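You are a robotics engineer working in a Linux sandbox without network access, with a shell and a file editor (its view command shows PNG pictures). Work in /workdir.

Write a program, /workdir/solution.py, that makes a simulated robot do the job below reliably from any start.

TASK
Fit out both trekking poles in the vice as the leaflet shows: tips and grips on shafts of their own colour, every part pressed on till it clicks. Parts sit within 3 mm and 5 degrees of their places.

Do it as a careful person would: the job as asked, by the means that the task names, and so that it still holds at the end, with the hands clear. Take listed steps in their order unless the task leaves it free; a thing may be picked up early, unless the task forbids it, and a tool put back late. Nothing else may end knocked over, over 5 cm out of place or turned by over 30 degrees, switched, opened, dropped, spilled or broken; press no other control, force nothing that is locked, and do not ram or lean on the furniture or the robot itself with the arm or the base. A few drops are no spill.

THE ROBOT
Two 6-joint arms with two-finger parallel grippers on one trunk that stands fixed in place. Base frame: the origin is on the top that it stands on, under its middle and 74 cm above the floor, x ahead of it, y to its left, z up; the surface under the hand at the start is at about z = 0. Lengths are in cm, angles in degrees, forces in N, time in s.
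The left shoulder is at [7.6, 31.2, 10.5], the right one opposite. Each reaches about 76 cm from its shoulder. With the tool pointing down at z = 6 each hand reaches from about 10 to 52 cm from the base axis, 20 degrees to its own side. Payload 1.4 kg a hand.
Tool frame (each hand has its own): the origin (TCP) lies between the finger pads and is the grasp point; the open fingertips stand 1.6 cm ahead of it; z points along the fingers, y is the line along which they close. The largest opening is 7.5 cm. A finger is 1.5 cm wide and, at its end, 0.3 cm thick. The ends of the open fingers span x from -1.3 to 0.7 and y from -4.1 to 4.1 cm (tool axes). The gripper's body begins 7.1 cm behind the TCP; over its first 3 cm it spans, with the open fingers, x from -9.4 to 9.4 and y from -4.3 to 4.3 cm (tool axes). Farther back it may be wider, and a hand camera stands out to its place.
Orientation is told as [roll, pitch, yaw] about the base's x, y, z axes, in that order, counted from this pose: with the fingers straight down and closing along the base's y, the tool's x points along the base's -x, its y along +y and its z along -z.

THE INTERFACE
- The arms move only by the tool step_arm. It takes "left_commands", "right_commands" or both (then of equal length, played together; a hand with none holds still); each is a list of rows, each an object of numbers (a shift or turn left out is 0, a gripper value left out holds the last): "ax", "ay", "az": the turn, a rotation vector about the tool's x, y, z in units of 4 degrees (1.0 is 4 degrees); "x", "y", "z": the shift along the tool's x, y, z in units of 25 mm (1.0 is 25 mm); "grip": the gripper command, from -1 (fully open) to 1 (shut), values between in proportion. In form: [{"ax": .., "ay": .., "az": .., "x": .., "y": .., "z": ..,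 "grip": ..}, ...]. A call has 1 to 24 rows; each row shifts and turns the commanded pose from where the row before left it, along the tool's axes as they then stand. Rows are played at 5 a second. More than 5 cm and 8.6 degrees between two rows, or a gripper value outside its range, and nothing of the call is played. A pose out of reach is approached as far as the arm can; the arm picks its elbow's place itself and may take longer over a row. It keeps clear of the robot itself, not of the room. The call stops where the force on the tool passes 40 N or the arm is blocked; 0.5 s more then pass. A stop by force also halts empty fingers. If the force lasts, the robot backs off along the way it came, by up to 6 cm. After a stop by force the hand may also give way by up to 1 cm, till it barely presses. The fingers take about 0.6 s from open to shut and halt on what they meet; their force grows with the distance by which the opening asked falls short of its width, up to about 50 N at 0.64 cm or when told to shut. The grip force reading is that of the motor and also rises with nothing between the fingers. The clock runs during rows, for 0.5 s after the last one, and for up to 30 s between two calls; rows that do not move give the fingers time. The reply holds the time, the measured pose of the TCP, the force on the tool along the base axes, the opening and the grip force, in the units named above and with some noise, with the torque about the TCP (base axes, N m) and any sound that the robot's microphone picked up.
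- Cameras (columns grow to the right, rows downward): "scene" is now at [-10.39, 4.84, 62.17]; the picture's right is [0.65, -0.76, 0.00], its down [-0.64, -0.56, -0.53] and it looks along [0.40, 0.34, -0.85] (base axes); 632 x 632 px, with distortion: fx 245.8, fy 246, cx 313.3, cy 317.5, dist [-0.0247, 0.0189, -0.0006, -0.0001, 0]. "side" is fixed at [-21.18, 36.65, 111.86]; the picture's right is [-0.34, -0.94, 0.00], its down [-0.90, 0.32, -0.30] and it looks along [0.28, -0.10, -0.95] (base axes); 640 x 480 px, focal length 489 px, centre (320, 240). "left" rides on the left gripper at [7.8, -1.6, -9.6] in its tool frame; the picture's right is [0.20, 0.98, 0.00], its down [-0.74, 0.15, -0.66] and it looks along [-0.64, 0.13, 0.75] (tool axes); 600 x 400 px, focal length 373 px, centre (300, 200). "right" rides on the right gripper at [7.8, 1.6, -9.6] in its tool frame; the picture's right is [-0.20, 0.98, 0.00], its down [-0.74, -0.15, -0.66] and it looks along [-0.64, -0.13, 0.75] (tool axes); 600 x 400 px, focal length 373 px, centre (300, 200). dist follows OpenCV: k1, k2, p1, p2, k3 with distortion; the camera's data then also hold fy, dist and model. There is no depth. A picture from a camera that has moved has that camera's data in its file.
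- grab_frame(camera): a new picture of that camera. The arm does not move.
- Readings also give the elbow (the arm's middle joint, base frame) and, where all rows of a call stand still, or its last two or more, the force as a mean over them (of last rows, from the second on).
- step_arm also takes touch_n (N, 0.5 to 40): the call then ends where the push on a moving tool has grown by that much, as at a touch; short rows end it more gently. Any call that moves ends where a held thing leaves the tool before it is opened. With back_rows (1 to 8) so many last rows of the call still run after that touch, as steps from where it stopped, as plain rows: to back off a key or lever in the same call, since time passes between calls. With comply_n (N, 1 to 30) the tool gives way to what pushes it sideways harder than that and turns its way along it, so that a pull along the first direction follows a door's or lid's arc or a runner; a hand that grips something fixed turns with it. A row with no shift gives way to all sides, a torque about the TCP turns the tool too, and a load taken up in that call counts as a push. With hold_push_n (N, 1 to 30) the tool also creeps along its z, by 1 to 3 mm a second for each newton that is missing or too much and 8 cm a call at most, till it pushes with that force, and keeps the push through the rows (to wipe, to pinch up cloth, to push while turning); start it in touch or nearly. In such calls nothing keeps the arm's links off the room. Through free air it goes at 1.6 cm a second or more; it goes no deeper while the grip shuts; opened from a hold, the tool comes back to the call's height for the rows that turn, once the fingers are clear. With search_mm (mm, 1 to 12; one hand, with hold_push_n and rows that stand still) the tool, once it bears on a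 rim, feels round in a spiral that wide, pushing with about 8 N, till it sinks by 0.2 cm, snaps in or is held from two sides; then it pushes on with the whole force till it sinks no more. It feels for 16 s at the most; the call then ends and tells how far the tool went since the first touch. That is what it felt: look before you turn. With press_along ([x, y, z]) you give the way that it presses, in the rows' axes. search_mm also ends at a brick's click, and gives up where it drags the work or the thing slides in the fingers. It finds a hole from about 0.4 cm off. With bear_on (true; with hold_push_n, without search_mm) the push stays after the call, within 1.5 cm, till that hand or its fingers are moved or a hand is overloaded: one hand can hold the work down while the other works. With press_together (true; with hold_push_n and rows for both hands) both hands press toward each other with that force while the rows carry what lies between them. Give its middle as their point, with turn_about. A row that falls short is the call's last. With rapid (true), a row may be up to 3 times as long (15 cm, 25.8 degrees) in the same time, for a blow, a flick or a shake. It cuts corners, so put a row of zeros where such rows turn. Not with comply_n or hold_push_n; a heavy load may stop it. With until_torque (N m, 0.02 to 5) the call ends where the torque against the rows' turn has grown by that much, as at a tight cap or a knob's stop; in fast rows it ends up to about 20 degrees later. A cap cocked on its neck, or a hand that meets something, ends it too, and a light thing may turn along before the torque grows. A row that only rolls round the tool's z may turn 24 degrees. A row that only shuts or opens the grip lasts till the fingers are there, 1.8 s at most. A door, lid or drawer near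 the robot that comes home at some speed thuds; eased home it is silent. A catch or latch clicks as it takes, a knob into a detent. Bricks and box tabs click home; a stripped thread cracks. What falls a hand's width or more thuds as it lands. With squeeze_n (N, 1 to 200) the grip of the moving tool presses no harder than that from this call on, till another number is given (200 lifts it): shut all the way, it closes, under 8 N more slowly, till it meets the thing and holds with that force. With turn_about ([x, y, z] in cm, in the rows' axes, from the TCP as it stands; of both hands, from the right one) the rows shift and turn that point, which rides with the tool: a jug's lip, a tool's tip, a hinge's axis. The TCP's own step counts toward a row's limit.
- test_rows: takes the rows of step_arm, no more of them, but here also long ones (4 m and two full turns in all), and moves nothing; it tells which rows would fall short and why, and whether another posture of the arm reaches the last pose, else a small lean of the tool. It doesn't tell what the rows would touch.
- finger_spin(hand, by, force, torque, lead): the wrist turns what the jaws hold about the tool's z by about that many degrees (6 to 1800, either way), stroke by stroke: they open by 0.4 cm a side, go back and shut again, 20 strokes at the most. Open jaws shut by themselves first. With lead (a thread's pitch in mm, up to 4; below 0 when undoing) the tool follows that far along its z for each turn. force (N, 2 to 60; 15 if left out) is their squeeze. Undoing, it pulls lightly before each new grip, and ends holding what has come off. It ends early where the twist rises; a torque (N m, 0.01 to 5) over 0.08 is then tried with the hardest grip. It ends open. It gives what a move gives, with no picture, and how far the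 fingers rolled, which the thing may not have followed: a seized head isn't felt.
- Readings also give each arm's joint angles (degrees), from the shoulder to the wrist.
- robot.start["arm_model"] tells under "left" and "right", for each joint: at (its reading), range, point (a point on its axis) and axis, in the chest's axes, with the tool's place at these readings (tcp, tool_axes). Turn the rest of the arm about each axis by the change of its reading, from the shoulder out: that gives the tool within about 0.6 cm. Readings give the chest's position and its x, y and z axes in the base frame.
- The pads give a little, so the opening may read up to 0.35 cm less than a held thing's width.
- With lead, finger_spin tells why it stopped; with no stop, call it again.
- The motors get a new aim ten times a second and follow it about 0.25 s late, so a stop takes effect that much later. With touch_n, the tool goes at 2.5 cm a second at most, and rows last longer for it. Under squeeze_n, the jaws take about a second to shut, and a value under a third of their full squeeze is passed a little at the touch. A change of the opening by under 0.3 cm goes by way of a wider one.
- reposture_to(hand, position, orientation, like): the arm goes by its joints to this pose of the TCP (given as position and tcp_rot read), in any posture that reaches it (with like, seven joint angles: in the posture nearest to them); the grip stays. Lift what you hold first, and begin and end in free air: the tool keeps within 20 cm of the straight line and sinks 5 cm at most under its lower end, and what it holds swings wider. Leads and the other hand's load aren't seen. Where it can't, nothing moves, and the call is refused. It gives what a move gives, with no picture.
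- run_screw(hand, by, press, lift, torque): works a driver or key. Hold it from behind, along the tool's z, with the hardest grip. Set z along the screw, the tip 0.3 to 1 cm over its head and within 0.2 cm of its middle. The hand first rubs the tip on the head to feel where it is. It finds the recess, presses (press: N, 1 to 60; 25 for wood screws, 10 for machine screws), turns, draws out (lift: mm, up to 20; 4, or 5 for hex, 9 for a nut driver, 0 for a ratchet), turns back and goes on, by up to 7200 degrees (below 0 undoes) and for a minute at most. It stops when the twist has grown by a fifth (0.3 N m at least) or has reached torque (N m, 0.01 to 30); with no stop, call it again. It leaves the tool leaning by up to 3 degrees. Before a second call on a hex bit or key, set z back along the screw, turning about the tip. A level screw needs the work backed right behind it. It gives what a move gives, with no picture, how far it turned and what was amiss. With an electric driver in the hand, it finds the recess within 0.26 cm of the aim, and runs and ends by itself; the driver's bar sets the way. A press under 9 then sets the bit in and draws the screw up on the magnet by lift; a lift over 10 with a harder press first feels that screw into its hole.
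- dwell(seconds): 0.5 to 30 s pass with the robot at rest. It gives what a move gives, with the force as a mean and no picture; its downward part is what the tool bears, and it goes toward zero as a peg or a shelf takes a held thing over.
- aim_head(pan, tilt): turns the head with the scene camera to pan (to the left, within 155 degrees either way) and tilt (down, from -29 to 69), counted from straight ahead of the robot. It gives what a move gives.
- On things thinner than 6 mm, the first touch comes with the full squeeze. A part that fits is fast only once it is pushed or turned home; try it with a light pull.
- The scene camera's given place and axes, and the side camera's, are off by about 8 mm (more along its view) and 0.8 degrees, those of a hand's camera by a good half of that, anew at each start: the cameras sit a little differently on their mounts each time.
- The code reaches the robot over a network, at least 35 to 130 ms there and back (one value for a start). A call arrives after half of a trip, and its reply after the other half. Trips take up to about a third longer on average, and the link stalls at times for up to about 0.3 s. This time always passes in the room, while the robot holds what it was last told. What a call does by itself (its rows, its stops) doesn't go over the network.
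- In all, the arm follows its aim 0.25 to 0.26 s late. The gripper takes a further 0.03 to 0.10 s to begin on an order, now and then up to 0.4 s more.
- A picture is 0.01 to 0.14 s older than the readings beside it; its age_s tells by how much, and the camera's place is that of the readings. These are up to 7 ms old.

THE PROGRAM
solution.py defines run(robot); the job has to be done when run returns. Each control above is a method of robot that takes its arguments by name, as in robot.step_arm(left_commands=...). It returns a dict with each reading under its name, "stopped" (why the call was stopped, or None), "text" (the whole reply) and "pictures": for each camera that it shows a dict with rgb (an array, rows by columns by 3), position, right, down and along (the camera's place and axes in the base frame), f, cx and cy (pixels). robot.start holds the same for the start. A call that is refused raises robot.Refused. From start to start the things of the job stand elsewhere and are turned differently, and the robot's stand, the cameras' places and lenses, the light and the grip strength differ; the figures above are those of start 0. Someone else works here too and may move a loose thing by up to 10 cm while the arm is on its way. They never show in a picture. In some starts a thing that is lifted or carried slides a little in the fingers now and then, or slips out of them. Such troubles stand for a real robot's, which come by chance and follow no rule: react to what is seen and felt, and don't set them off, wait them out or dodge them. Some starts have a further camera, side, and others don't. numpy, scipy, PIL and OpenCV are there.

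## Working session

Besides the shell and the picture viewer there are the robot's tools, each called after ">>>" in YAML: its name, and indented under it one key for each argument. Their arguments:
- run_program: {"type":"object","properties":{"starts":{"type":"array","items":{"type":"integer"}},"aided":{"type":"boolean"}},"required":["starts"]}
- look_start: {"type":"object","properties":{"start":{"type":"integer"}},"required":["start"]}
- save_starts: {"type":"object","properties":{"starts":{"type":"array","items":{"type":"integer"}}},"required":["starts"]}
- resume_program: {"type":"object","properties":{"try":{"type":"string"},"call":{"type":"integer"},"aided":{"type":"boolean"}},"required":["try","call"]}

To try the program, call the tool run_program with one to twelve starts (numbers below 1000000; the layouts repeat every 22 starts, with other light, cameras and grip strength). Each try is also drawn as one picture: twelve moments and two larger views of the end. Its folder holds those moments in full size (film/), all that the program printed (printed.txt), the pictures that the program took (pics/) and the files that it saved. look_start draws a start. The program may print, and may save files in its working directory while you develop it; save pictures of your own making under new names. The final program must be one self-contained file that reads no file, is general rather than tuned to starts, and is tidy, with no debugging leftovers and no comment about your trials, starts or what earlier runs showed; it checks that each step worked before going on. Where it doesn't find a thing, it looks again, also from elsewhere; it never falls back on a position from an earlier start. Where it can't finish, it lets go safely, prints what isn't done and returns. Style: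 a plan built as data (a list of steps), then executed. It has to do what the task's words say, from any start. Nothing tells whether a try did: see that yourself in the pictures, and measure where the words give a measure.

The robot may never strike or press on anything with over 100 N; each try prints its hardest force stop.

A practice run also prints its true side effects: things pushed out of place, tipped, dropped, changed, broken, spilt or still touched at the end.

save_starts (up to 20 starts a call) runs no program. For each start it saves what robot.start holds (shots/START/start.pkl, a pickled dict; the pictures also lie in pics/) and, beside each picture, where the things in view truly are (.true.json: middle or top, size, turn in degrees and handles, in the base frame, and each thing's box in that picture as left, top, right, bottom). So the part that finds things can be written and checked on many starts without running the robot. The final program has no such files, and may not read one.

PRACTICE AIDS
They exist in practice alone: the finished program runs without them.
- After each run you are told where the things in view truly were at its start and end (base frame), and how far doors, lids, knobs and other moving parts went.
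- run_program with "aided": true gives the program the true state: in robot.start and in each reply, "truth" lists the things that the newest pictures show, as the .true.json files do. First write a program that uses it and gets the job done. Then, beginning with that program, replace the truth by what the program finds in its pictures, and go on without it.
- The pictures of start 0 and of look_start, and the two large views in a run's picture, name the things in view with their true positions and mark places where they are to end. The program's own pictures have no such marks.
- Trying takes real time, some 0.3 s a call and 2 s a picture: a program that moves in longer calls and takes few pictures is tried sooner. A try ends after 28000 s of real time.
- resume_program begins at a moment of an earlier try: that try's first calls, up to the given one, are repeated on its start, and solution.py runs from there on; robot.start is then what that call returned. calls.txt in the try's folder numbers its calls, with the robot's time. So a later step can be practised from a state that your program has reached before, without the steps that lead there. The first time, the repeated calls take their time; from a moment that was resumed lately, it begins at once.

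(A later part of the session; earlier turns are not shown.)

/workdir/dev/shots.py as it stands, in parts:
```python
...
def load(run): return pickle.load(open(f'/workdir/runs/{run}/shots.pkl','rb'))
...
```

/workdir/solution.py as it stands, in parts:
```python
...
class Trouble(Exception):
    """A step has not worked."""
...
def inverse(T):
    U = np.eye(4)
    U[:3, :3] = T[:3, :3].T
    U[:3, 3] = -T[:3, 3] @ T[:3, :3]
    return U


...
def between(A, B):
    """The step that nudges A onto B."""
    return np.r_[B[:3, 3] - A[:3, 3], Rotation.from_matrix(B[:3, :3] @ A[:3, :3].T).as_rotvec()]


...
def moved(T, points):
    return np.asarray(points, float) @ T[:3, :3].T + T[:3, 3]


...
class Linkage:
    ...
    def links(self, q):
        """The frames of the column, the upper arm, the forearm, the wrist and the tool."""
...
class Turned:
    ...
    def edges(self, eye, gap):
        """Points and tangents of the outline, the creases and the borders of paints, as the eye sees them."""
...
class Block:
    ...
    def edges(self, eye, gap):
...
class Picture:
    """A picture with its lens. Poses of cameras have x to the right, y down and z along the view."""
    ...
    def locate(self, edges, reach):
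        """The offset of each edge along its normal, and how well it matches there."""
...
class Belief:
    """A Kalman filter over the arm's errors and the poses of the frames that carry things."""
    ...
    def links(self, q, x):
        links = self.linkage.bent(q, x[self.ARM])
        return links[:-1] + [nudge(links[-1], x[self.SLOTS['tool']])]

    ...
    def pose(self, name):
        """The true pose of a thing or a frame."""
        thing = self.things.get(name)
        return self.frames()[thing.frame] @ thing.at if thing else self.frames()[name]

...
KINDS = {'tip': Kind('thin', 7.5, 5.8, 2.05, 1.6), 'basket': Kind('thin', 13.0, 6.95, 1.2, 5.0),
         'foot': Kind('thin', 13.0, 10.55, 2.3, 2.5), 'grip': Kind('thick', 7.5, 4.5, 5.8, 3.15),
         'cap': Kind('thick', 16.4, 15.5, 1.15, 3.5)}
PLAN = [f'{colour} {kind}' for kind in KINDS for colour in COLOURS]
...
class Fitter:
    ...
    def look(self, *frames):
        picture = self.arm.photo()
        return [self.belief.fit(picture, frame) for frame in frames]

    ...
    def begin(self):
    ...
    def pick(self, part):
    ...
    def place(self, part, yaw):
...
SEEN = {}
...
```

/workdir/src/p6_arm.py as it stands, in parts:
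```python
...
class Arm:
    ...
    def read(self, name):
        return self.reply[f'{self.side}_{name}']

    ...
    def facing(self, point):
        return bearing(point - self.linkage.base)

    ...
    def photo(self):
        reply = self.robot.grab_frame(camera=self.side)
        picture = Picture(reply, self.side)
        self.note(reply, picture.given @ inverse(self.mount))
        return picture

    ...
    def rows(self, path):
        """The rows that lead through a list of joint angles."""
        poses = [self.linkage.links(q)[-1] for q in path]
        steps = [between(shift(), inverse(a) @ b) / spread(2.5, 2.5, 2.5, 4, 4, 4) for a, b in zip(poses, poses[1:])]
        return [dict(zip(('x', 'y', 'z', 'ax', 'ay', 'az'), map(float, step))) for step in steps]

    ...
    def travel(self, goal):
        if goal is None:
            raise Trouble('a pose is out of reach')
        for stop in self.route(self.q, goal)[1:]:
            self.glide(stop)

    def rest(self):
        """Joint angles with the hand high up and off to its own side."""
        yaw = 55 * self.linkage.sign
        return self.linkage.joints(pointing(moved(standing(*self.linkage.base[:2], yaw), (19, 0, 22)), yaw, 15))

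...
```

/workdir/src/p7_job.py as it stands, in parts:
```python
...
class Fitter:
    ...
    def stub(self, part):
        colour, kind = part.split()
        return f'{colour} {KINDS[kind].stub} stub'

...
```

```bash
cd /workdir; cat src/p7_job.py; cat dev/dbg.py dev/y2.py
```

```text
# ---------------------------------------------------------------- the job

@dataclass
class Kind:
    """How a kind of part is held and where it goes."""
    stub: str       # the stub whose pile it joins
    entry: float    # the height of what it goes over
    seat: float     # the height of its foot once it is home
    hold: float     # how far above its foot the pads take it
    width: float    # its width there
    opening: float  # how far the fingers open around it
    above: float    # from how far above the hand comes down on it


KINDS = {'tip': Kind('thin', 7.5, 5.8, 2.05, 1.6, 3.6, 3.0),
         'basket': Kind('thin', 13.0, 6.95, 1.2, 5.0, 6.4, 2.0),
         'foot': Kind('thin', 13.0, 10.55, 2.3, 2.5, 4.3, 2.8),
         'grip': Kind('thick', 7.5, 4.5, 5.8, 3.15, 5.8, 3.0),
         'cap': Kind('thick', 16.4, 15.5, 1.15, 3.5, 5.3, 2.4)}
PLAN = [f'{colour} {kind}' for kind in KINDS for colour in COLOURS]
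PAD = shift(0.25, 0, -0.9)


def holding(kind, lean):
    """The tool's pose in the frame of a part that it holds."""
    return pointing((0, 0, KINDS[kind].hold), 0, lean) @ PAD


class Fitter:
    def __init__(self, robot):
        self.robot, self.belief = robot, Belief()
        self.arms, self.arm = [Arm(robot, side, self.belief) for side in SIDES], None
        scene = Picture(robot.start, 'scene')
        *vice, score = find(scene, scene.given, stencil('vice', ()), (5, 40, -45, 45), np.arange(-30, 31, 1.5))
        self.belief.attach('vice', 'base', standing(*vice), spread(1.5, 1.5, 0, 0, 0, 2))
        y = vice[1]
        for name, area in (('leaflet', (28, 56, y - 25, y + 25)), ('red', (-5, 40, y + 18, y + 50)), ('blue', (-5, 40, y - 50, y - 18))):
            *place, score = find(scene, scene.given, stencil(name, PEGS), area, np.arange(-60, 61, 4))
            self.belief.attach(name, 'base', standing(*place), spread(1.5, 1.5, 0, 0, 0, 5))

    def look(self, *frames):
        picture = self.arm.photo()
        return [self.belief.fit(picture, frame) for frame in frames]

    def viewpoint(self, target, lowest):
        """Joint angles from which the hand camera sees a point well, with the fingers well clear."""
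        arm, candidates = self.arm, []
        out = (target - arm.linkage.base)[:2]
        for z, lean, back, twist in grid(lowest + np.array([0, 2, 4, 7, 10]), (-8, 0, 10, 20, 30), (0, 3, 6, 9, 13, 18), (0, 20)):
            spot = np.r_[target[:2] - unit(out) * min(back, np.linalg.norm(out) - 11), z]
            tool = pointing(spot, bearing(out) + twist * arm.linkage.sign, lean)
            seen = moved(inverse(tool @ arm.mount), target)
            candidates.append((np.linalg.norm(seen) + 40 * np.linalg.norm(seen[:2] / seen[2]), [tool], None))
        found = arm.first_allowed(arm.options(candidates, arm.obstacles(), wanted=4), 20)
        if not found:
            raise Trouble('there is no place to look from')
        return found[1][0]

    def begin(self):
        for arm in self.arms:
            arm.glide(arm.raised(arm.q, 18))
            arm.glide(arm.raised(arm.q, 22, (19, 19)))
            arm.glide(arm.rest())

    def use(self, arm):
        """Make an arm the working one; the first time, tune its camera on its fingers and its joints on the vice."""
        if self.arm and self.arm is not arm:
            self.arm.travel(self.arm.rest())
        self.arm = arm
        if not arm.tuned:
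            vice = self.belief.pose('vice')
            along = np.clip(moved(inverse(vice), arm.linkage.base)[1], -13, 13) - 7 * arm.linkage.sign
            arm.travel(self.viewpoint(moved(vice, (0, along, 4)), 13))
            for width in (2.5, 5, 7.5):
                arm.open_to(width)
                picture = arm.photo()
                self.belief.fit(picture, arm.side)
            arm.tuned = bool(self.belief.fit(picture, 'vice'))

    def stub(self, part):
        colour, kind = part.split()
        return f'{colour} {KINDS[kind].stub} stub'

    def place_pose(self, part, height, yaw, in_hand):
        return shift(*self.belief.pose(self.stub(part))[:2, 3], height) @ turn('z', yaw) @ in_hand

    def pile(self, part):
        return [self.stub(part)] + [p for p in PLAN if self.stub(p) == self.stub(part) and self.belief.things[p].frame == 'vice']

    def plans(self, arm, part):
        """Ways for an arm to move a part: (cost, lean of the hand, options to take it, options to put it), cheapest first."""
        colour, kind = part.split()
        spec, shape = KINDS[kind], self.belief.things[part].shape
        source, target = self.belief.pose(part), self.belief.pose(self.stub(part))[:3, 3]
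        around_source, around_target = arm.obstacles([part, f'{colour} board']), arm.obstacles([part] + self.pile(part))
        tall = [solid for name, solid in self.belief.solids().items() if name.endswith('grip') and name != part]
        points, plans = moved(source, shape.cloud[::5]), []

        def hidden(tool):
            eye = (tool @ arm.mount)[:3, 3]
            return np.mean(cast(tall, eye, unit(points - eye))[0] < np.linalg.norm(points - eye, axis=1) - 0.5)

        for lean in range(-10, 41, 5):
            hand, takes, puts = holding(kind, lean), [], []
            for twist in np.arange(-112, 113, 7):
                yaw = arm.facing(source[:3, 3]) + twist
                poses = [shift(*source[:3, 3] + up * UP) @ turn('z', yaw) @ hand for up in (spec.above, 0)]
                takes.append((abs(twist) / 30 + 6 * hidden(poses[1]), poses, yaw))
                yaw = arm.facing(target) + twist
                puts.append((abs(twist) / 20, [self.place_pose(part, z, yaw, hand) for z in (spec.entry + 1.5, spec.seat - 0.5)], yaw))
            ends = arm.options(takes, around_source, spec.opening), arm.options(puts, around_target, spec.opening)
            firsts = [next(options, None) for options in ends]
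            if all(firsts):
                cost = firsts[0][0] + firsts[1][0] + abs(lean) / 3 + (np.linalg.norm(target - arm.linkage.base) / 22) ** 2
                plans.append((cost, lean, *(itertools.chain([first], rest) for first, rest in zip(firsts, ends))))
        return sorted(plans, key=lambda plan: plan[0])

    def choose(self, part, arms):
        """The arm, the lean of its hand, its yaw at the part and its yaw at the vice."""
        plans = [(cost + (4 if arm is not self.arm else 0), arm, *rest) for arm in arms for cost, *rest in self.plans(arm, part)]
        for _, arm, lean, takes, puts in sorted(plans, key=lambda plan: plan[0]):
            take = arm.first_allowed(takes, 4)
            put = take and arm.first_allowed(puts, 4)
            if put:
                return arm, lean, take[2], put[2]
        raise Trouble('no hand can get at it')

    def steer(self, goal, frames, within, tries=4):
        """Go to a pose that the pictures keep correcting."""
        for _ in range(tries):
            self.arm.slide(goal())
            self.look(*frames)
            distance, angle = apart(self.arm.tool(), goal())
            if distance < within and angle < 10 * within:
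                return

    def pick(self, part):
        colour, kind = part.split()
        belief, spec = self.belief, KINDS[kind]
        thing = belief.things[part]
        arm = min(self.arms, key=lambda arm: min([plan[0] for plan in self.plans(arm, part)], default=999) + 4 * (arm is not self.arm))
        self.use(arm)
        arm.travel(self.viewpoint((belief.pose(part)[:3, 3] + belief.pose(colour)[:3, 3]) / 2, 17))
        self.look(colour)
        arm.open_to(spec.opening)
        _, lean, take, put = self.choose(part, [arm])
        grasp = lambda up: shift(*belief.pose(part)[:3, 3] + up * UP) @ turn('z', take) @ holding(kind, lean)
        arm.travel(arm.joints_for(grasp(spec.above)))
        self.look(colour)
        self.steer(lambda: grasp(1), [colour], 0.2)
        self.steer(lambda: grasp(0), [colour], 0.15)
        in_hand = inverse(arm.tool()) @ shift(*belief.pose(part)[:3, 3]) @ turn('z', take)
        arm.open_to(0)
        in_hand[1, 3] = 0
        belief.attach('part', arm.side, in_hand, spread(0.15, 0.05, 0.15, 1, 2, 0))
        thing.frame, thing.at = 'part', shift()
        arm.load = Block('robot', thing.shape.cloud)
        arm.slide(shift(z=3) @ arm.tool(), 0.5)
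        belief.loosen(colour, spread(0.2, 0.2, 0, 0, 0, 1))
        self.look('part', colour)
        return put

    def place(self, part, yaw):
        arm, belief, spec = self.arm, self.belief, KINDS[part.split()[1]]
        goal = lambda z: self.place_pose(part, z, yaw, inverse(belief.pose('part')) @ arm.tool())
        arm.travel(arm.joints_for(goal(spec.entry + 1.5)))
        belief.loosen('part', spread(0.2, 0.02, 0.2, 0.5, 3, 0))
        self.look('part', 'vice')
        self.steer(lambda: goal(spec.entry + 0.4), ['part', 'vice'], 0.1)
        if spec.entry > spec.seat + 4:
            self.steer(lambda: goal(spec.seat + 3), ['part', 'vice'], 0.1)
        self.press(goal, spec)
        arm.open_to(spec.opening)
        thing = belief.things[part]
        belief.attach('part', 'vice', inverse(belief.pose('vice')) @ belief.pose('part'), spread(0.1, 0.1, 0.3, 1, 1, 0))
        arm.load = None
        arm.slide(shift(z=1.5) @ arm.tool())
        self.look('vice', 'part')
        thing.frame, thing.at = 'vice', shift(0, STUBS[part.split()[0], spec.stub], spec.seat)

    def press(self, goal, spec):
        arm, clicks = self.arm, self.arm.clicks
        arm.play(arm.rows(arm.line(goal(spec.seat + 0.3), 0.2)), touch_n=12)
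        for _ in range(12):
            if arm.clicks > clicks:
                return
            if arm.read('force')[2] > 30:
                break
            arm.play(arm.rows(arm.line(shift(z=-0.2) @ arm.tool(), 0.1)))
        raise Trouble('it did not click')


# ================= dev harness
import pickle, time
np.set_printoptions(precision=2, suppress=True, linewidth=200)
LOG = open('log.txt', 'w'); SHOTS = []; TRUTH = {}; KEEP = True
def log(*a):
    print(*a, file=LOG); LOG.flush()
SEEN = {}
def watch(truth, n):
    TRUTH['all'] = truth
    for t in truth:
        if 'board' in t['name'] or 'leaflet' in t['name']:
            old = SEEN.get(t['name']); new = np.r_[t['centre'][:2], t['yaw']]
            if old is not None and np.abs((new - old) * [1, 1, .2]).max() > 0.35: log('MOVED', t['name'], old, new, 'call', n)
            if old is None or np.abs((new - old) * [1, 1, .2]).max() > 0.35: SEEN[t['name']] = new
class Spy:
    def __init__(s, robot): s._r = robot; s.start = robot.start; s.Refused = robot.Refused; s.n = 0
    def __getattr__(s, name):
        def call(**kw):
            r = getattr(s._r, name)(**kw); s.n += 1
            if r.get('truth'): watch(r['truth'], s.n)
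            if name == 'step_arm':
                h = 'left' if 'left_commands' in kw else 'right'; rows = kw[h + '_commands']
                opt = {k: v for k, v in kw.items() if 'commands' not in k}
                extra = {k: v for k, v in r.items() if not k.startswith(('left_', 'right_', 'chest', 'head', 'left j', 'right j')) and k not in ('text', 'truth', 'pictures', 'clock') and v}
                log(f"  #{s.n} t={r['clock']:.0f} {len(rows)} rows", opt or '', 'grip %.2f' % rows[0]['grip'] if 'grip' in rows[0] else '', np.array(r[h + '_position']), 'F', np.array(r[h + '_force']), 'w', r[h + '_gripper_width'], r[h + '_finger_force'], extra or '')
            elif name == 'test_rows':
                if 'short' in r['text']: log('  refused:', r['text'][-150:])
            return r
        return call
def wrap_method(cls, name, after=None):
    old = getattr(cls, name)
    def new(self, *a, **k):
        if after is None: log(name, *[x for x in a if isinstance(x, (str, int, float))])
        try: out = old(self, *a, **k)
        except Trouble as t:
            log('TROUBLE in', name, t); raise
        if after: after(self, out, *a, **k)
        return out
    setattr(cls, name, new)
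_fit = Belief.fit
def fit(self, picture, frame, *a, **k):
    f0 = self.frames(); m = _fit(self, picture, frame, *a, **k); f1 = self.frames()
    if frame == 'tool': d = self.x[self.SLOTS['camera']]
    elif frame == 'part': d = between(inverse(f0['tool']) @ f0['part'], inverse(f1['tool']) @ f1['part'])
    else: d = between(f0['tool'], f0[frame] @ inverse(f1[frame]) @ f1['tool'])
    e = self.edges(picture, frame)
    good = np.zeros(0, bool)
    if len(e['uv']):
        off, q = picture.locate(e, 2); good = (q > .3) & (abs(off) < 1.8)
    if not SHOTS or SHOTS[-1]['id'] is not picture.given:
        SHOTS.append(dict(id=picture.given, jpg=picture.jpg, shot=picture.meta, marks=[], truth=TRUTH.get('all'), opening=self.opening, things={n: (t.frame, t.at) for n, t in self.things.items()}))
    SHOTS[-1]['marks'].append((frame, e['uv'], good)); SHOTS[-1]['frames'] = f1
    log(f'    pic{len(SHOTS) - 1} {frame:5s}', np.r_[d[:3], np.degrees(d[3:])], f"{'ok' if m else 'FAILED'} {good.mean() if len(good) else 0:.2f} n={len(good)}", {str(k): round(float(v), 1) for k, v in m.items() if v < .45} or '')
    return m
Belief.fit = fit
_pinit = Picture.__init__
def pinit(self, shot):
    _pinit(self, shot); self.jpg = cv2.imencode('.png', shot['rgb'])[1]; self.meta = {k: v for k, v in shot.items() if k != 'rgb'}
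Picture.__init__ = pinit
def true_near(name, p):
    c = [t for t in TRUTH.get('all') or () if name in t['name']]
    return min(c, key=lambda t: np.linalg.norm(np.array(t['centre']) - p)) if c else None
def report(f, part):
    T = f.belief.pose(part); p = moved(T, f.belief.things[part].shape.middle); kind = part.split()[1]
    t = true_near({'grip': 'pole grip'}.get(kind, kind), p)
    log('    BELIEF', part, p, 'foot %.2f' % T[2, 3], 'tilt %.1f' % math.degrees(math.acos(min(1, T[2, 2]))), 'TRUE', t and (t['centre'], t['tilt'], t['foot_top_z']))
def dump():
    pickle.dump(SHOTS, open('shots.pkl', 'wb'))
wrap_method(Fitter, 'choose', lambda s, out, part: log('choose', part, np.array(out), 'twists', out[1] - s.facing(s.belief.pose(part)[:3, 3])))
for n in ('begin', 'pick', 'place', 'press'): wrap_method(Fitter, n)
wrap_method(Arm, 'route', lambda s, out, *a: log('route', np.array([s.linkage.links(q)[-1][2, 3] for q in out])))

def run(robot):
    robot = Spy(robot)
    try:
        f = Fitter(robot); arm, B = f.arm, f.belief
        f.begin()
        for part in PLAN:
            yaw = f.pick(part); report(f, part)
            if arm.read('gripper_width') < KINDS[part.split()[1]].width - 0.6: raise Trouble('empty')
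            f.place(part, yaw); report(f, part)
        arm.glide(arm.raised(B.q, 24))
    except Trouble as t:
        print('trouble', part, t); f.look('part'); report(f, part)
    finally:
        dump()
```

```bash
cd /workdir; cat dev/fake.py dev/t_plan.py dev/ld.py dev/ov.py dev/refit.py dev/shots.py; ls runs; ls runs/012_start0 | head
```

```text
# kinematic stand-in for the robot: no pictures, the belief is told the layout
exec(open('/workdir/dev/ld.py').read())
from scipy.spatial.transform import Rotation
LAY=pickle.load(open('/workdir/dev/layouts.pkl','rb')); FAR=np.array([[99,99,99.]])
class Fake:
    def __init__(s,n):
        s.start=pickle.load(open(f'/workdir/shots/{n}/start.pkl','rb')); s.r=dict(s.start); s.tests=0; s.refused=0; s.worst=9; s.calls=0; s.tops=[]
    def poses(s,kw):
        h='left' if 'left_commands' in kw else 'right'; T=reading_of(s.r,h); out=[]; w=s.r[h+'_gripper_width']
        for row in kw[h+'_commands']:
            T=T@nudge(shift(),np.array([row.get(k,0) for k in('x','y','z','ax','ay','az')])*spread(2.5,2.5,2.5,4,4,4)); out.append(T)
            if 'grip' in row: w=3.75*(1-row['grip']) or KINDS[s.kind].width
        return h,out,w
    def step_arm(s,**kw):
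        h,P,w=s.poses(kw); T=P[-1]; a=Rotation.from_matrix((T@DOWN)[:3,:3]).as_euler('xyz',degrees=True); s.calls+=1; arm=s.f.belief.arms[h]
        for U in P[::2]: s.worst=min(s.worst,arm.room(arm.linkage.joints(U),FAR)[1])
        s.r=dict(s.r,stopped=None,heard='snap',**{h+'_position':T[:3,3],h+'_tcp_rot':a,h+'_gripper_width':w}); return s.r
    def test_rows(s,**kw):
        h,P,w=s.poses(kw); arm=s.f.belief.arms[h]; s.tests+=1
        bad=any(arm.linkage.leeway(arm.linkage.joints(T))<0 or arm.room(arm.linkage.joints(T),FAR)[1]<1.2 for T in P[-4:]); s.refused+=bad
        return {'text':'short' if bad else 'ok'}
exec(open('/workdir/dev/fake.py').read())
Belief.fit=lambda s,*a:{'x':1}; Arm.photo=lambda s:None
def who(s,q):
    B=s.belief; F=B.links(s.side,q); hand=s.body.finger_solids(F['tool'],s.opening)+[(b,F['tool']) for b in s.body.hand]+[(b,F[n]) for n,b in s.body.links.items()]+([(s.load,F['tool']@B.rests['part'][1])] if s.load else [])
    return min((round(float(b.gap(moved(inverse(T)@B.pose(nm),t.shape.cloud)).min()),1),'ffffffrmscUFL'[i],nm) for i,(b,T) in enumerate(hand) for nm,t in B.things.items() if t.frame!='part'),round(float(s.room(q,FAR)[1]),1)
_route=Arm.route
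def route(s,a,b):
    try: o=_route(s,a,b)
    except Trouble:
        cloud=s.obstacles(); print('\n  q',a.round(),b.round(),'tcp',s.linkage.links(a)[-1][:3,3],s.linkage.links(b)[-1][:3,3],s.room(a,cloud),s.room(b,cloud))
        for h in(19,25):
            st=[a,s.raised(a,min(h,s.linkage.links(a)[-1][2,3]+7)),s.raised(a,h,(15,18)),s.raised(b,h,(15,18)),s.raised(b,min(h,s.linkage.links(b)[-1][2,3]+7)),b]
            print('  ',h,[who(s,min(s.sweep(u,v,1.5),key=lambda q:s.room(q,cloud).min())) for u,v in zip(st,st[1:]) if u is not v])
        raise
    s.robot.tops.append(max(s.linkage.links(q)[-1][2,3] for q in o)); return o
Arm.route=route
_choose=Fitter.choose
def choose(s,part,arms):
    o=arm,lean,take,put=_choose(s,part,arms); c,k=part.split(); src=s.belief.pose(part)[:3,3]; dst=s.belief.pose(s.stub(part))[:3,3]
    h=holding(k,lean); r1=arm.room(arm.joints_for(shift(*src)@turn('z',take)@h),arm.obstacles([part,c+' board']))
    r2=arm.room(arm.joints_for(s.place_pose(part,KINDS[k].seat,put,h)),arm.obstacles([part]+s.pile(part)))
    flag=lambda r:('(%.1f,%.1f,%.1f)'%tuple(np.minimum(r,9)) if (r<(.9,1.5,1)).any() else '')
    print(f'{c[0]}{k[0]}{arm.side[0].upper()} {lean}/{take-arm.facing(src):.0f}{flag(r1)}/{put-arm.facing(dst):.0f}{flag(r2)}',end=' '); return o
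Fitter.choose=choose
for n in eval(sys.argv[1]):
    R=Fake(n); f=R.f=Fitter(R); t0=time.time(); off=shift(*np.random.default_rng(n).normal(0,.4,2))
    for k in('vice','red','blue','leaflet'): f.belief.attach(k,'base',off@standing(*LAY[n][k]),np.zeros(6))
    print(n,end=': '); 
    try:
        f.begin()
        for part in PLAN: R.kind=part.split()[1]; f.place(part,f.pick(part))
    except Trouble as t: print('TROUBLE',t,end=' ')
    print(f'| {R.tests}/{R.refused} own {R.worst:.1f} top {max(R.tops):.0f} {time.time()-t0:.0f}s',flush=True)
import glob,pickle,sys,time,os
for f in sorted(glob.glob('/workdir/src/p*.py')): exec(compile(open(f).read(),f,'exec'))
np.set_printoptions(precision=2,suppress=True,linewidth=200)
def reading_of(r,h):
    a=r[h+'_tcp_rot']; return shift(*r[h+'_position'])@turn('z',a[2])@turn('y',a[1])@turn('x',a[0])@DOWN
import sys,pickle,numpy as np,cv2
S=pickle.load(open(sys.argv[1]+'/shots.pkl','rb')); idx=eval(sys.argv[2]); cols=int(sys.argv[3]); w=int(sys.argv[4]); marks=len(sys.argv)<6
ims=[]
for i in idx:
    if i>=len(S): break
    s=S[i]; im=cv2.imdecode(s['jpg'],1)
    im=cv2.resize(im,None,fx=2,fy=2,interpolation=cv2.INTER_CUBIC)
    if marks:
      for fr,uv,good in s['marks']:
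        for (u,v),g in zip(uv,good): cv2.circle(im,(int(u*32-8),int(v*32-8)),24,(0,255,0) if g else (255,0,255),-1,cv2.LINE_AA,4)
    im=cv2.resize(np.ascontiguousarray(im[::-1,::-1]),(w,w*2//3),interpolation=cv2.INTER_AREA)
    cv2.putText(im,f"{i}",(4,16),0,0.6,(255,255,0),2); ims.append(im)
while len(ims)%cols: ims.append(ims[0]*0)
cv2.imwrite('/workdir/dev/m0.png',np.vstack([np.hstack(ims[i:i+cols]) for i in range(0,len(ims),cols)])[...,::-1])
# usage: refit.py run "[(idx,frame),...]" cols : re-fit logged shots with the present code, crop around the frame's edges
exec(open('/workdir/dev/shots.py').read())
def tile(pic_rgb,marks,w=400,crop=None,label=''):
    k=3; im=cv2.resize(pic_rgb,None,fx=k,fy=k,interpolation=cv2.INTER_CUBIC); im=np.uint8(255*(im/255.)**.7)
    for uv,good in marks:
        for (u,v),g in zip(uv,good): cv2.circle(im,(int(u*k*16-8),int(v*k*16-8)),22,(0,255,0) if g else (255,0,255),-1,cv2.LINE_AA,4)
    if crop is not None:
        c=(crop.min(0)+crop.max(0))/2; h=max((crop.max(0)-crop.min(0)).max()/2+12,50)
        im=cv2.getRectSubPix(im,(int(2*h*k),)*2,tuple(map(float,c*k))); im=cv2.resize(im,(w,w),interpolation=cv2.INTER_AREA)
    else: im=cv2.resize(im,(w,w*2//3),interpolation=cv2.INTER_AREA)
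    im=np.ascontiguousarray(im[::-1,::-1]); cv2.putText(im,label,(4,16),0,0.55,(255,255,0),2); return im
def sheet(ims,cols):
    while len(ims)%cols: ims.append(ims[0]*0)
    cv2.imwrite('/workdir/dev/m0.png',np.vstack([np.hstack(ims[i:i+cols]) for i in range(0,len(ims),cols)])[...,::-1])
if __name__=='__main__' and len(sys.argv)>3:
    S=load(sys.argv[1]); ims=[]
    for i,frame,*name in eval(sys.argv[2]):
        s=S[i]; B=belief_of(s); pic=picture_of(s); m=B.fit(pic,frame,0); e=B.edges(pic,frame)
        if name: e=keep(e,np.array([name[0] in n for n in e['name']]))
        off,q=pic.locate(e,2); good=(q>.3)&(abs(off)<1.8)
        ims.append(tile(cv2.imdecode(s['jpg'],1),[(e['uv'],good)],crop=e['uv'],label=f'{i} {good.mean():.2f}'))
    sheet(ims,int(sys.argv[3]))
exec(open('/workdir/dev/ld.py').read())
def load(run): return pickle.load(open(f'/workdir/runs/{run}/shots.pkl','rb'))
def picture_of(s): return Picture(dict(s['shot'],rgb=cv2.imdecode(s['jpg'],1)))
def belief_of(s):
    """A belief whose frames are those logged, with the camera and the part a little loose."""
    F=s['frames']; side='left' if F['column'][1,3]>0 else 'right'; L=Linkage(side)
    B=Belief(L,L.links(L.HOME)[-1],np.eye(4)); B.opening=s['opening']
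    B.links=lambda q,x:[F[k] for k in('column','upper','fore','wrist')]+[nudge(F['tool'],x[B.SLOTS['tool']])]
    B.P[:]=0; B.x[:]=0; B.loosen(B.SLOTS['tool'],B.STRAY)
    B.attach('camera','tool',inverse(F['tool'])@F['camera'],np.zeros(6))
    for k in('vice','red','blue','leaflet'): B.attach(k,'base',F[k],spread(.03,.03,0,0,0,.1))
    if 'part' in F: B.attach('part','tool',inverse(F['tool'])@F['part'],spread(.15,.05,.15,1,2,0))
    for n,(f,at) in s['things'].items():
        if n in B.things: B.things[n].frame,B.things[n].at=f,at
    return B
002_start1
004_start1
005_start1
006_start16
006_start2
006_start7
006_start8
007_start0
008_start0
009_start0
010_start0
011_start2
012_start0
012_start1
012_start14
012_start3
calls.txt
film
film.png
log.txt
pics
printed.txt
shots.pkl
solution.py
```

View /workdir/start0/pics/000_scene.png

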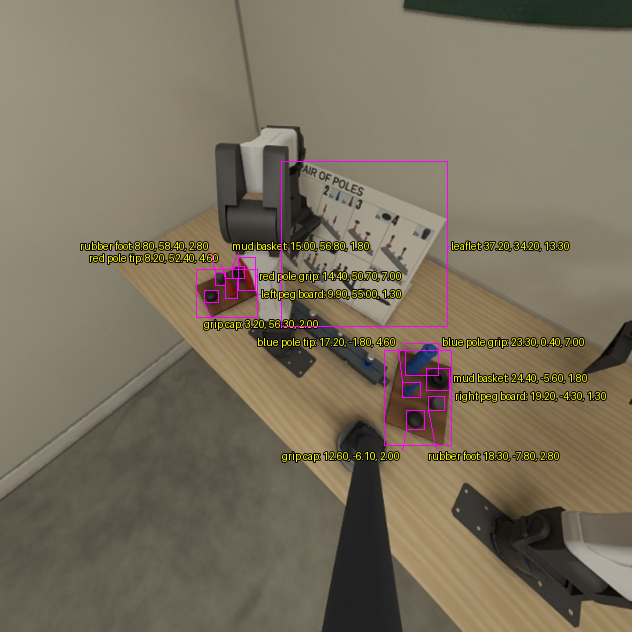

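View /workdir/start0/pics/000_side.png

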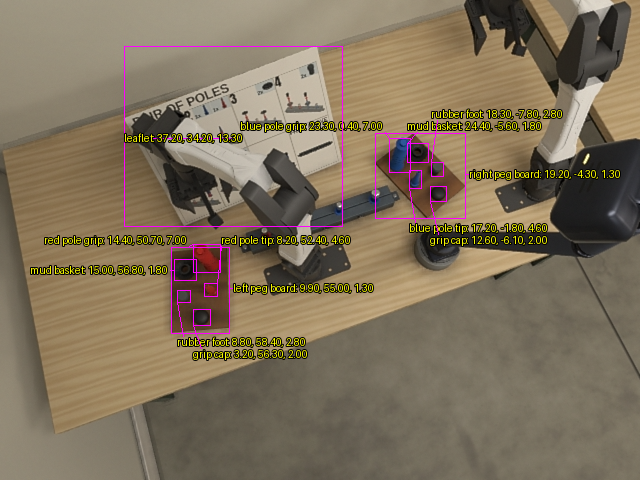

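```bash
cd /workdir; cat > dev/dbg.py <<'EOF'


# ================= dev harness
import pickle, time, traceback
np.set_printoptions(precision=2, suppress=True, linewidth=200)
LOG = open('log.txt', 'w'); SHOTS = []; TRUTH = {}; SEEN = {}
def log(*a):
    print(*a, file=LOG); LOG.flush()
def watch(truth, n):
    TRUTH['all'] = truth
    for t in truth:
        if 'board' in t['name'] or 'leaflet' in t['name']:
            old = SEEN.get(t['name']); new = np.r_[t['centre'][:2], t['yaw']]
            if old is not None and np.abs((new - old) * [1, 1, .2]).max() > 0.35: log('MOVED', t['name'], old, new, 'call', n)
            if old is None or np.abs((new - old) * [1, 1, .2]).max() > 0.35: SEEN[t['name']] = new
class Spy:
    def __init__(s, robot):
        s._r = robot; s.start = robot.start; s.Refused = robot.Refused; s.n = 0
        if s.start.get('truth'): watch(s.start['truth'], 0)
    def __getattr__(s, name):
        def call(**kw):
            r = getattr(s._r, name)(**kw); s.n += 1
            if r.get('truth'): watch(r['truth'], s.n)
            if name == 'step_arm':
                h = 'left' if 'left_commands' in kw else 'right'; rows = kw[h + '_commands']
                opt = {k: v for k, v in kw.items() if 'commands' not in k}
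                extra = {k: v for k, v in r.items() if not k.startswith(('left_', 'right_', 'chest', 'head', 'left j', 'right j')) and k not in ('text', 'truth', 'pictures', 'clock') and v}
                log(f"  #{s.n} t={r['clock']:.0f} {h[0].upper()} {len(rows)} rows", opt or '', 'grip %.2f' % rows[0]['grip'] if 'grip' in rows[0] else '', np.array(r[h + '_position']), 'F', np.array(r[h + '_force']), 'w', r[h + '_gripper_width'], r[h + '_finger_force'], extra or '')
            elif name == 'test_rows':
                if 'short' in r['text']: log('  refused:', r['text'][-110:])
            elif name != 'grab_frame': log(f'  #{s.n}', name, kw, r.get('stopped'), r.get('heard'))
            return r
        return call
def wrap_method(cls, name, after=None):
    old = getattr(cls, name)
    def new(self, *a, **k):
        if after is None: log(name, *[x for x in a if isinstance(x, (str, int, float))])
        try: out = old(self, *a, **k)
        except Trouble as t:
            log('TROUBLE in', name, t); raise
        if after: after(self, out, *a, **k)
        return out
    setattr(cls, name, new)
def frames_of(B): return {n: B.pose(n) for n in (*SIDES, *B.rests)}
def snapshot(B):
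    return dict(x=B.x.copy(), P=B.P.astype(np.float32), rests=dict(B.rests), things={n: (t.frame, t.at) for n, t in B.things.items()},
                arms={s: (a.q.copy(), a.opening) for s, a in B.arms.items()})
_fit = Belief.fit
def fit(self, picture, frame, *a, **k):
    if not SHOTS or SHOTS[-1]['id'] is not picture.given:
        SHOTS.append(dict(id=picture.given, jpg=picture.jpg, shot=picture.meta, camera=picture.camera, marks=[], truth=TRUTH.get('all'), before=snapshot(self)))
    f0 = frames_of(self); m = _fit(self, picture, frame, *a, **k); f1 = frames_of(self); side = picture.camera.split()[0]
    if frame in SIDES: d = self.x[self.SLOTS[picture.camera]]
    elif frame == 'part' and self.rests['part'][0] in SIDES: d = between(inverse(f0[side]) @ f0['part'], inverse(f1[side]) @ f1['part'])
    elif side in SIDES: d = between(f0[side], f0[frame] @ inverse(f1[frame]) @ f1[side])
    else: d = between(f0[frame], f1[frame])
    e = self.edges(picture, frame)
    good = np.zeros(0, bool)
    if len(e['uv']):
        off, q = picture.locate(e, 2); good = (q > .3) & (abs(off) < 1.8)
    SHOTS[-1]['marks'].append((frame, e['uv'], good)); SHOTS[-1]['frames'] = f1
    log(f'    pic{len(SHOTS) - 1} {frame:5s}', np.r_[d[:3], np.degrees(d[3:])], f"{'ok' if m else 'FAILED'} {good.mean() if len(good) else 0:.2f} n={len(good)}", {str(k): round(float(v), 1) for k, v in (m or {}).items() if v < .45} or '')
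    return m
Belief.fit = fit
_pinit = Picture.__init__
def pinit(self, reply, name):
    _pinit(self, reply, name); shot = reply['pictures'][name]
    self.jpg = cv2.imencode('.png', shot['rgb'])[1]; self.meta = {k: v for k, v in shot.items() if k != 'rgb'}
Picture.__init__ = pinit
def true_near(name, p):
    c = [t for t in TRUTH.get('all') or () if name in t['name']]
    return min(c, key=lambda t: np.linalg.norm(np.array(t['centre']) - p)) if c else None
def report(f, part):
    T = f.belief.pose(part); p = moved(T, f.belief.things[part].shape.middle); kind = part.split()[1]
    t = true_near({'grip': 'pole grip'}.get(kind, kind), p)
    log('    BELIEF', part, p, 'foot %.2f' % T[2, 3], 'tilt %.1f' % math.degrees(math.acos(min(1, T[2, 2]))), 'TRUE', t and (t['centre'], t['tilt'], t['foot_top_z']))
def dump():
    pickle.dump(SHOTS, open('shots.pkl', 'wb'))
wrap_method(Fitter, 'choose', lambda s, out, part, *a: log('choose', part, out[0].side, np.array(out[1:]), 'twists', out[2] - out[0].facing(s.belief.pose(part)[:3, 3]), out[3] - out[0].facing(s.belief.pose(s.stub(part))[:3, 3])))
for n in ('begin', 'pick', 'place', 'press'): wrap_method(Fitter, n)
wrap_method(Arm, 'route', lambda s, out, *a: log('route', np.array([s.linkage.links(q)[-1][2, 3] for q in out])))
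EOF
cat > dev/y2.py <<'EOF'

def run(robot):
    robot = Spy(robot); part = None
    try:
        f = Fitter(robot)
        f.begin()
        for part in PLAN:
            try: yaw = f.pick(part)
            except Trouble as t:
                if 'no hand' not in str(t): raise
                print('skip', part); continue
            report(f, part)
            if f.arm.read('gripper_width') < KINDS[part.split()[1]].width - 0.6: raise Trouble('empty')
            f.place(part, yaw); report(f, part)
        f.arm.travel(f.arm.rest())
    except Trouble as t:
        print('trouble', part, t)
        if 'part' in f.belief.rests: f.look('part')
        report(f, part)
    except Exception:
        log(traceback.format_exc()); print('crash')
    finally:
        dump()
EOF
python3 - <<'EOF'
import re
p='/workdir/src/p6_arm.py'; s=open(p).read()
print(s.count('(2.5, 2.0, 1.2)'))
EOF
cat src/p*.py dev/dbg.py dev/y2.py > solution.py; python3 -c "import ast;ast.parse(open('/workdir/solution.py').read())"; python3 - <<'EOF'
import pickle
L=pickle.load(open('/workdir/dev/layouts.pkl','rb'))
for n in range(22): print(n, {k:tuple(round(float(x)) for x in v) for k,v in L[n].items()})
EOF
```

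```text
1
0 {'vice': (16, 23, 0), 'red': (10, 55, -15), 'blue': (19, -4, 20), 'leaflet': (37, 34, 4)}
1 {'vice': (16, -17, 0), 'red': (18, 12, 4), 'blue': (24, -47, 0), 'leaflet': (44, -7, 7)}
2 {'vice': (16, 23, 0), 'red': (8, 52, 23), 'blue': (21, -8, -1), 'leaflet': (43, 32, -7)}
3 {'vice': (16, -17, 0), 'red': (19, 16, 7), 'blue': (12, -48, 1), 'leaflet': (40, -29, -17)}
4 {'vice': (16, 23, 0), 'red': (9, 50, -4), 'blue': (24, -11, 6), 'leaflet': (40, 23, -1)}
5 {'vice': (16, -17, 0), 'red': (23, 8, -33), 'blue': (14, -52, 6), 'leaflet': (42, -30, 16)}
6 {'vice': (16, -17, 0), 'red': (26, 14, 18), 'blue': (17, -48, 14), 'leaflet': (42, -18, 5)}
7 {'vice': (16, -17, 0), 'red': (26, 11, -17), 'blue': (11, -50, -20), 'leaflet': (40, -29, -9)}
8 {'vice': (16, 23, 0), 'red': (8, 52, 14), 'blue': (20, -11, 6), 'leaflet': (46, 25, -10)}
9 {'vice': (16, 23, 0), 'red': (11, 57, 18), 'blue': (24, -9, -35), 'leaflet': (38, 29, -9)}
10 {'vice': (16, 23, 0), 'red': (4, 48, 28), 'blue': (19, -10, 22), 'leaflet': (37, 34, 7)}
11 {'vice': (16, 23, 0), 'red': (6, 54, 29), 'blue': (17, -8, -3), 'leaflet': (44, 13, 1)}
12 {'vice': (16, 23, 0), 'red': (9, 56, 19), 'blue': (16, -11, 1), 'leaflet': (41, 22, -15)}
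13 {'vice': (16, 23, 0), 'red': (9, 52, 18), 'blue': (19, -9, -8), 'leaflet': (44, 36, -15)}
14 {'vice': (16, -27, 0), 'red': (18, 3, 18), 'blue': (4, -58, -4), 'leaflet': (42, -38, -16)}
15 {'vice': (16, -17, 0), 'red': (23, 17, -8), 'blue': (4, -49, 9), 'leaflet': (39, -28, 9)}
16 {'vice': (16, -17, 0), 'red': (14, 11, 3), 'blue': (5, -49, -16), 'leaflet': (40, -8, 3)}
17 {'vice': (16, -17, 0), 'red': (16, 14, -10), 'blue': (10, -50, -4), 'leaflet': (40, -21, 7)}
18 {'vice': (16, -17, 0), 'red': (13, 13, -10), 'blue': (12, -50, 10), 'leaflet': (42, -8, -9)}
19 {'vice': (16, 23, 0), 'red': (5, 52, 14), 'blue': (22, -8, -3), 'leaflet': (44, 32, -17)}
20 {'vice': (16, -27, 0), 'red': (24, 6, -15), 'blue': (4, -57, 3), 'leaflet': (40, -33, 8)}
21 {'vice': (16, -17, 0), 'red': (27, 12, 14), 'blue': (7, -48, 6), 'leaflet': (39, -24, 9)}
```

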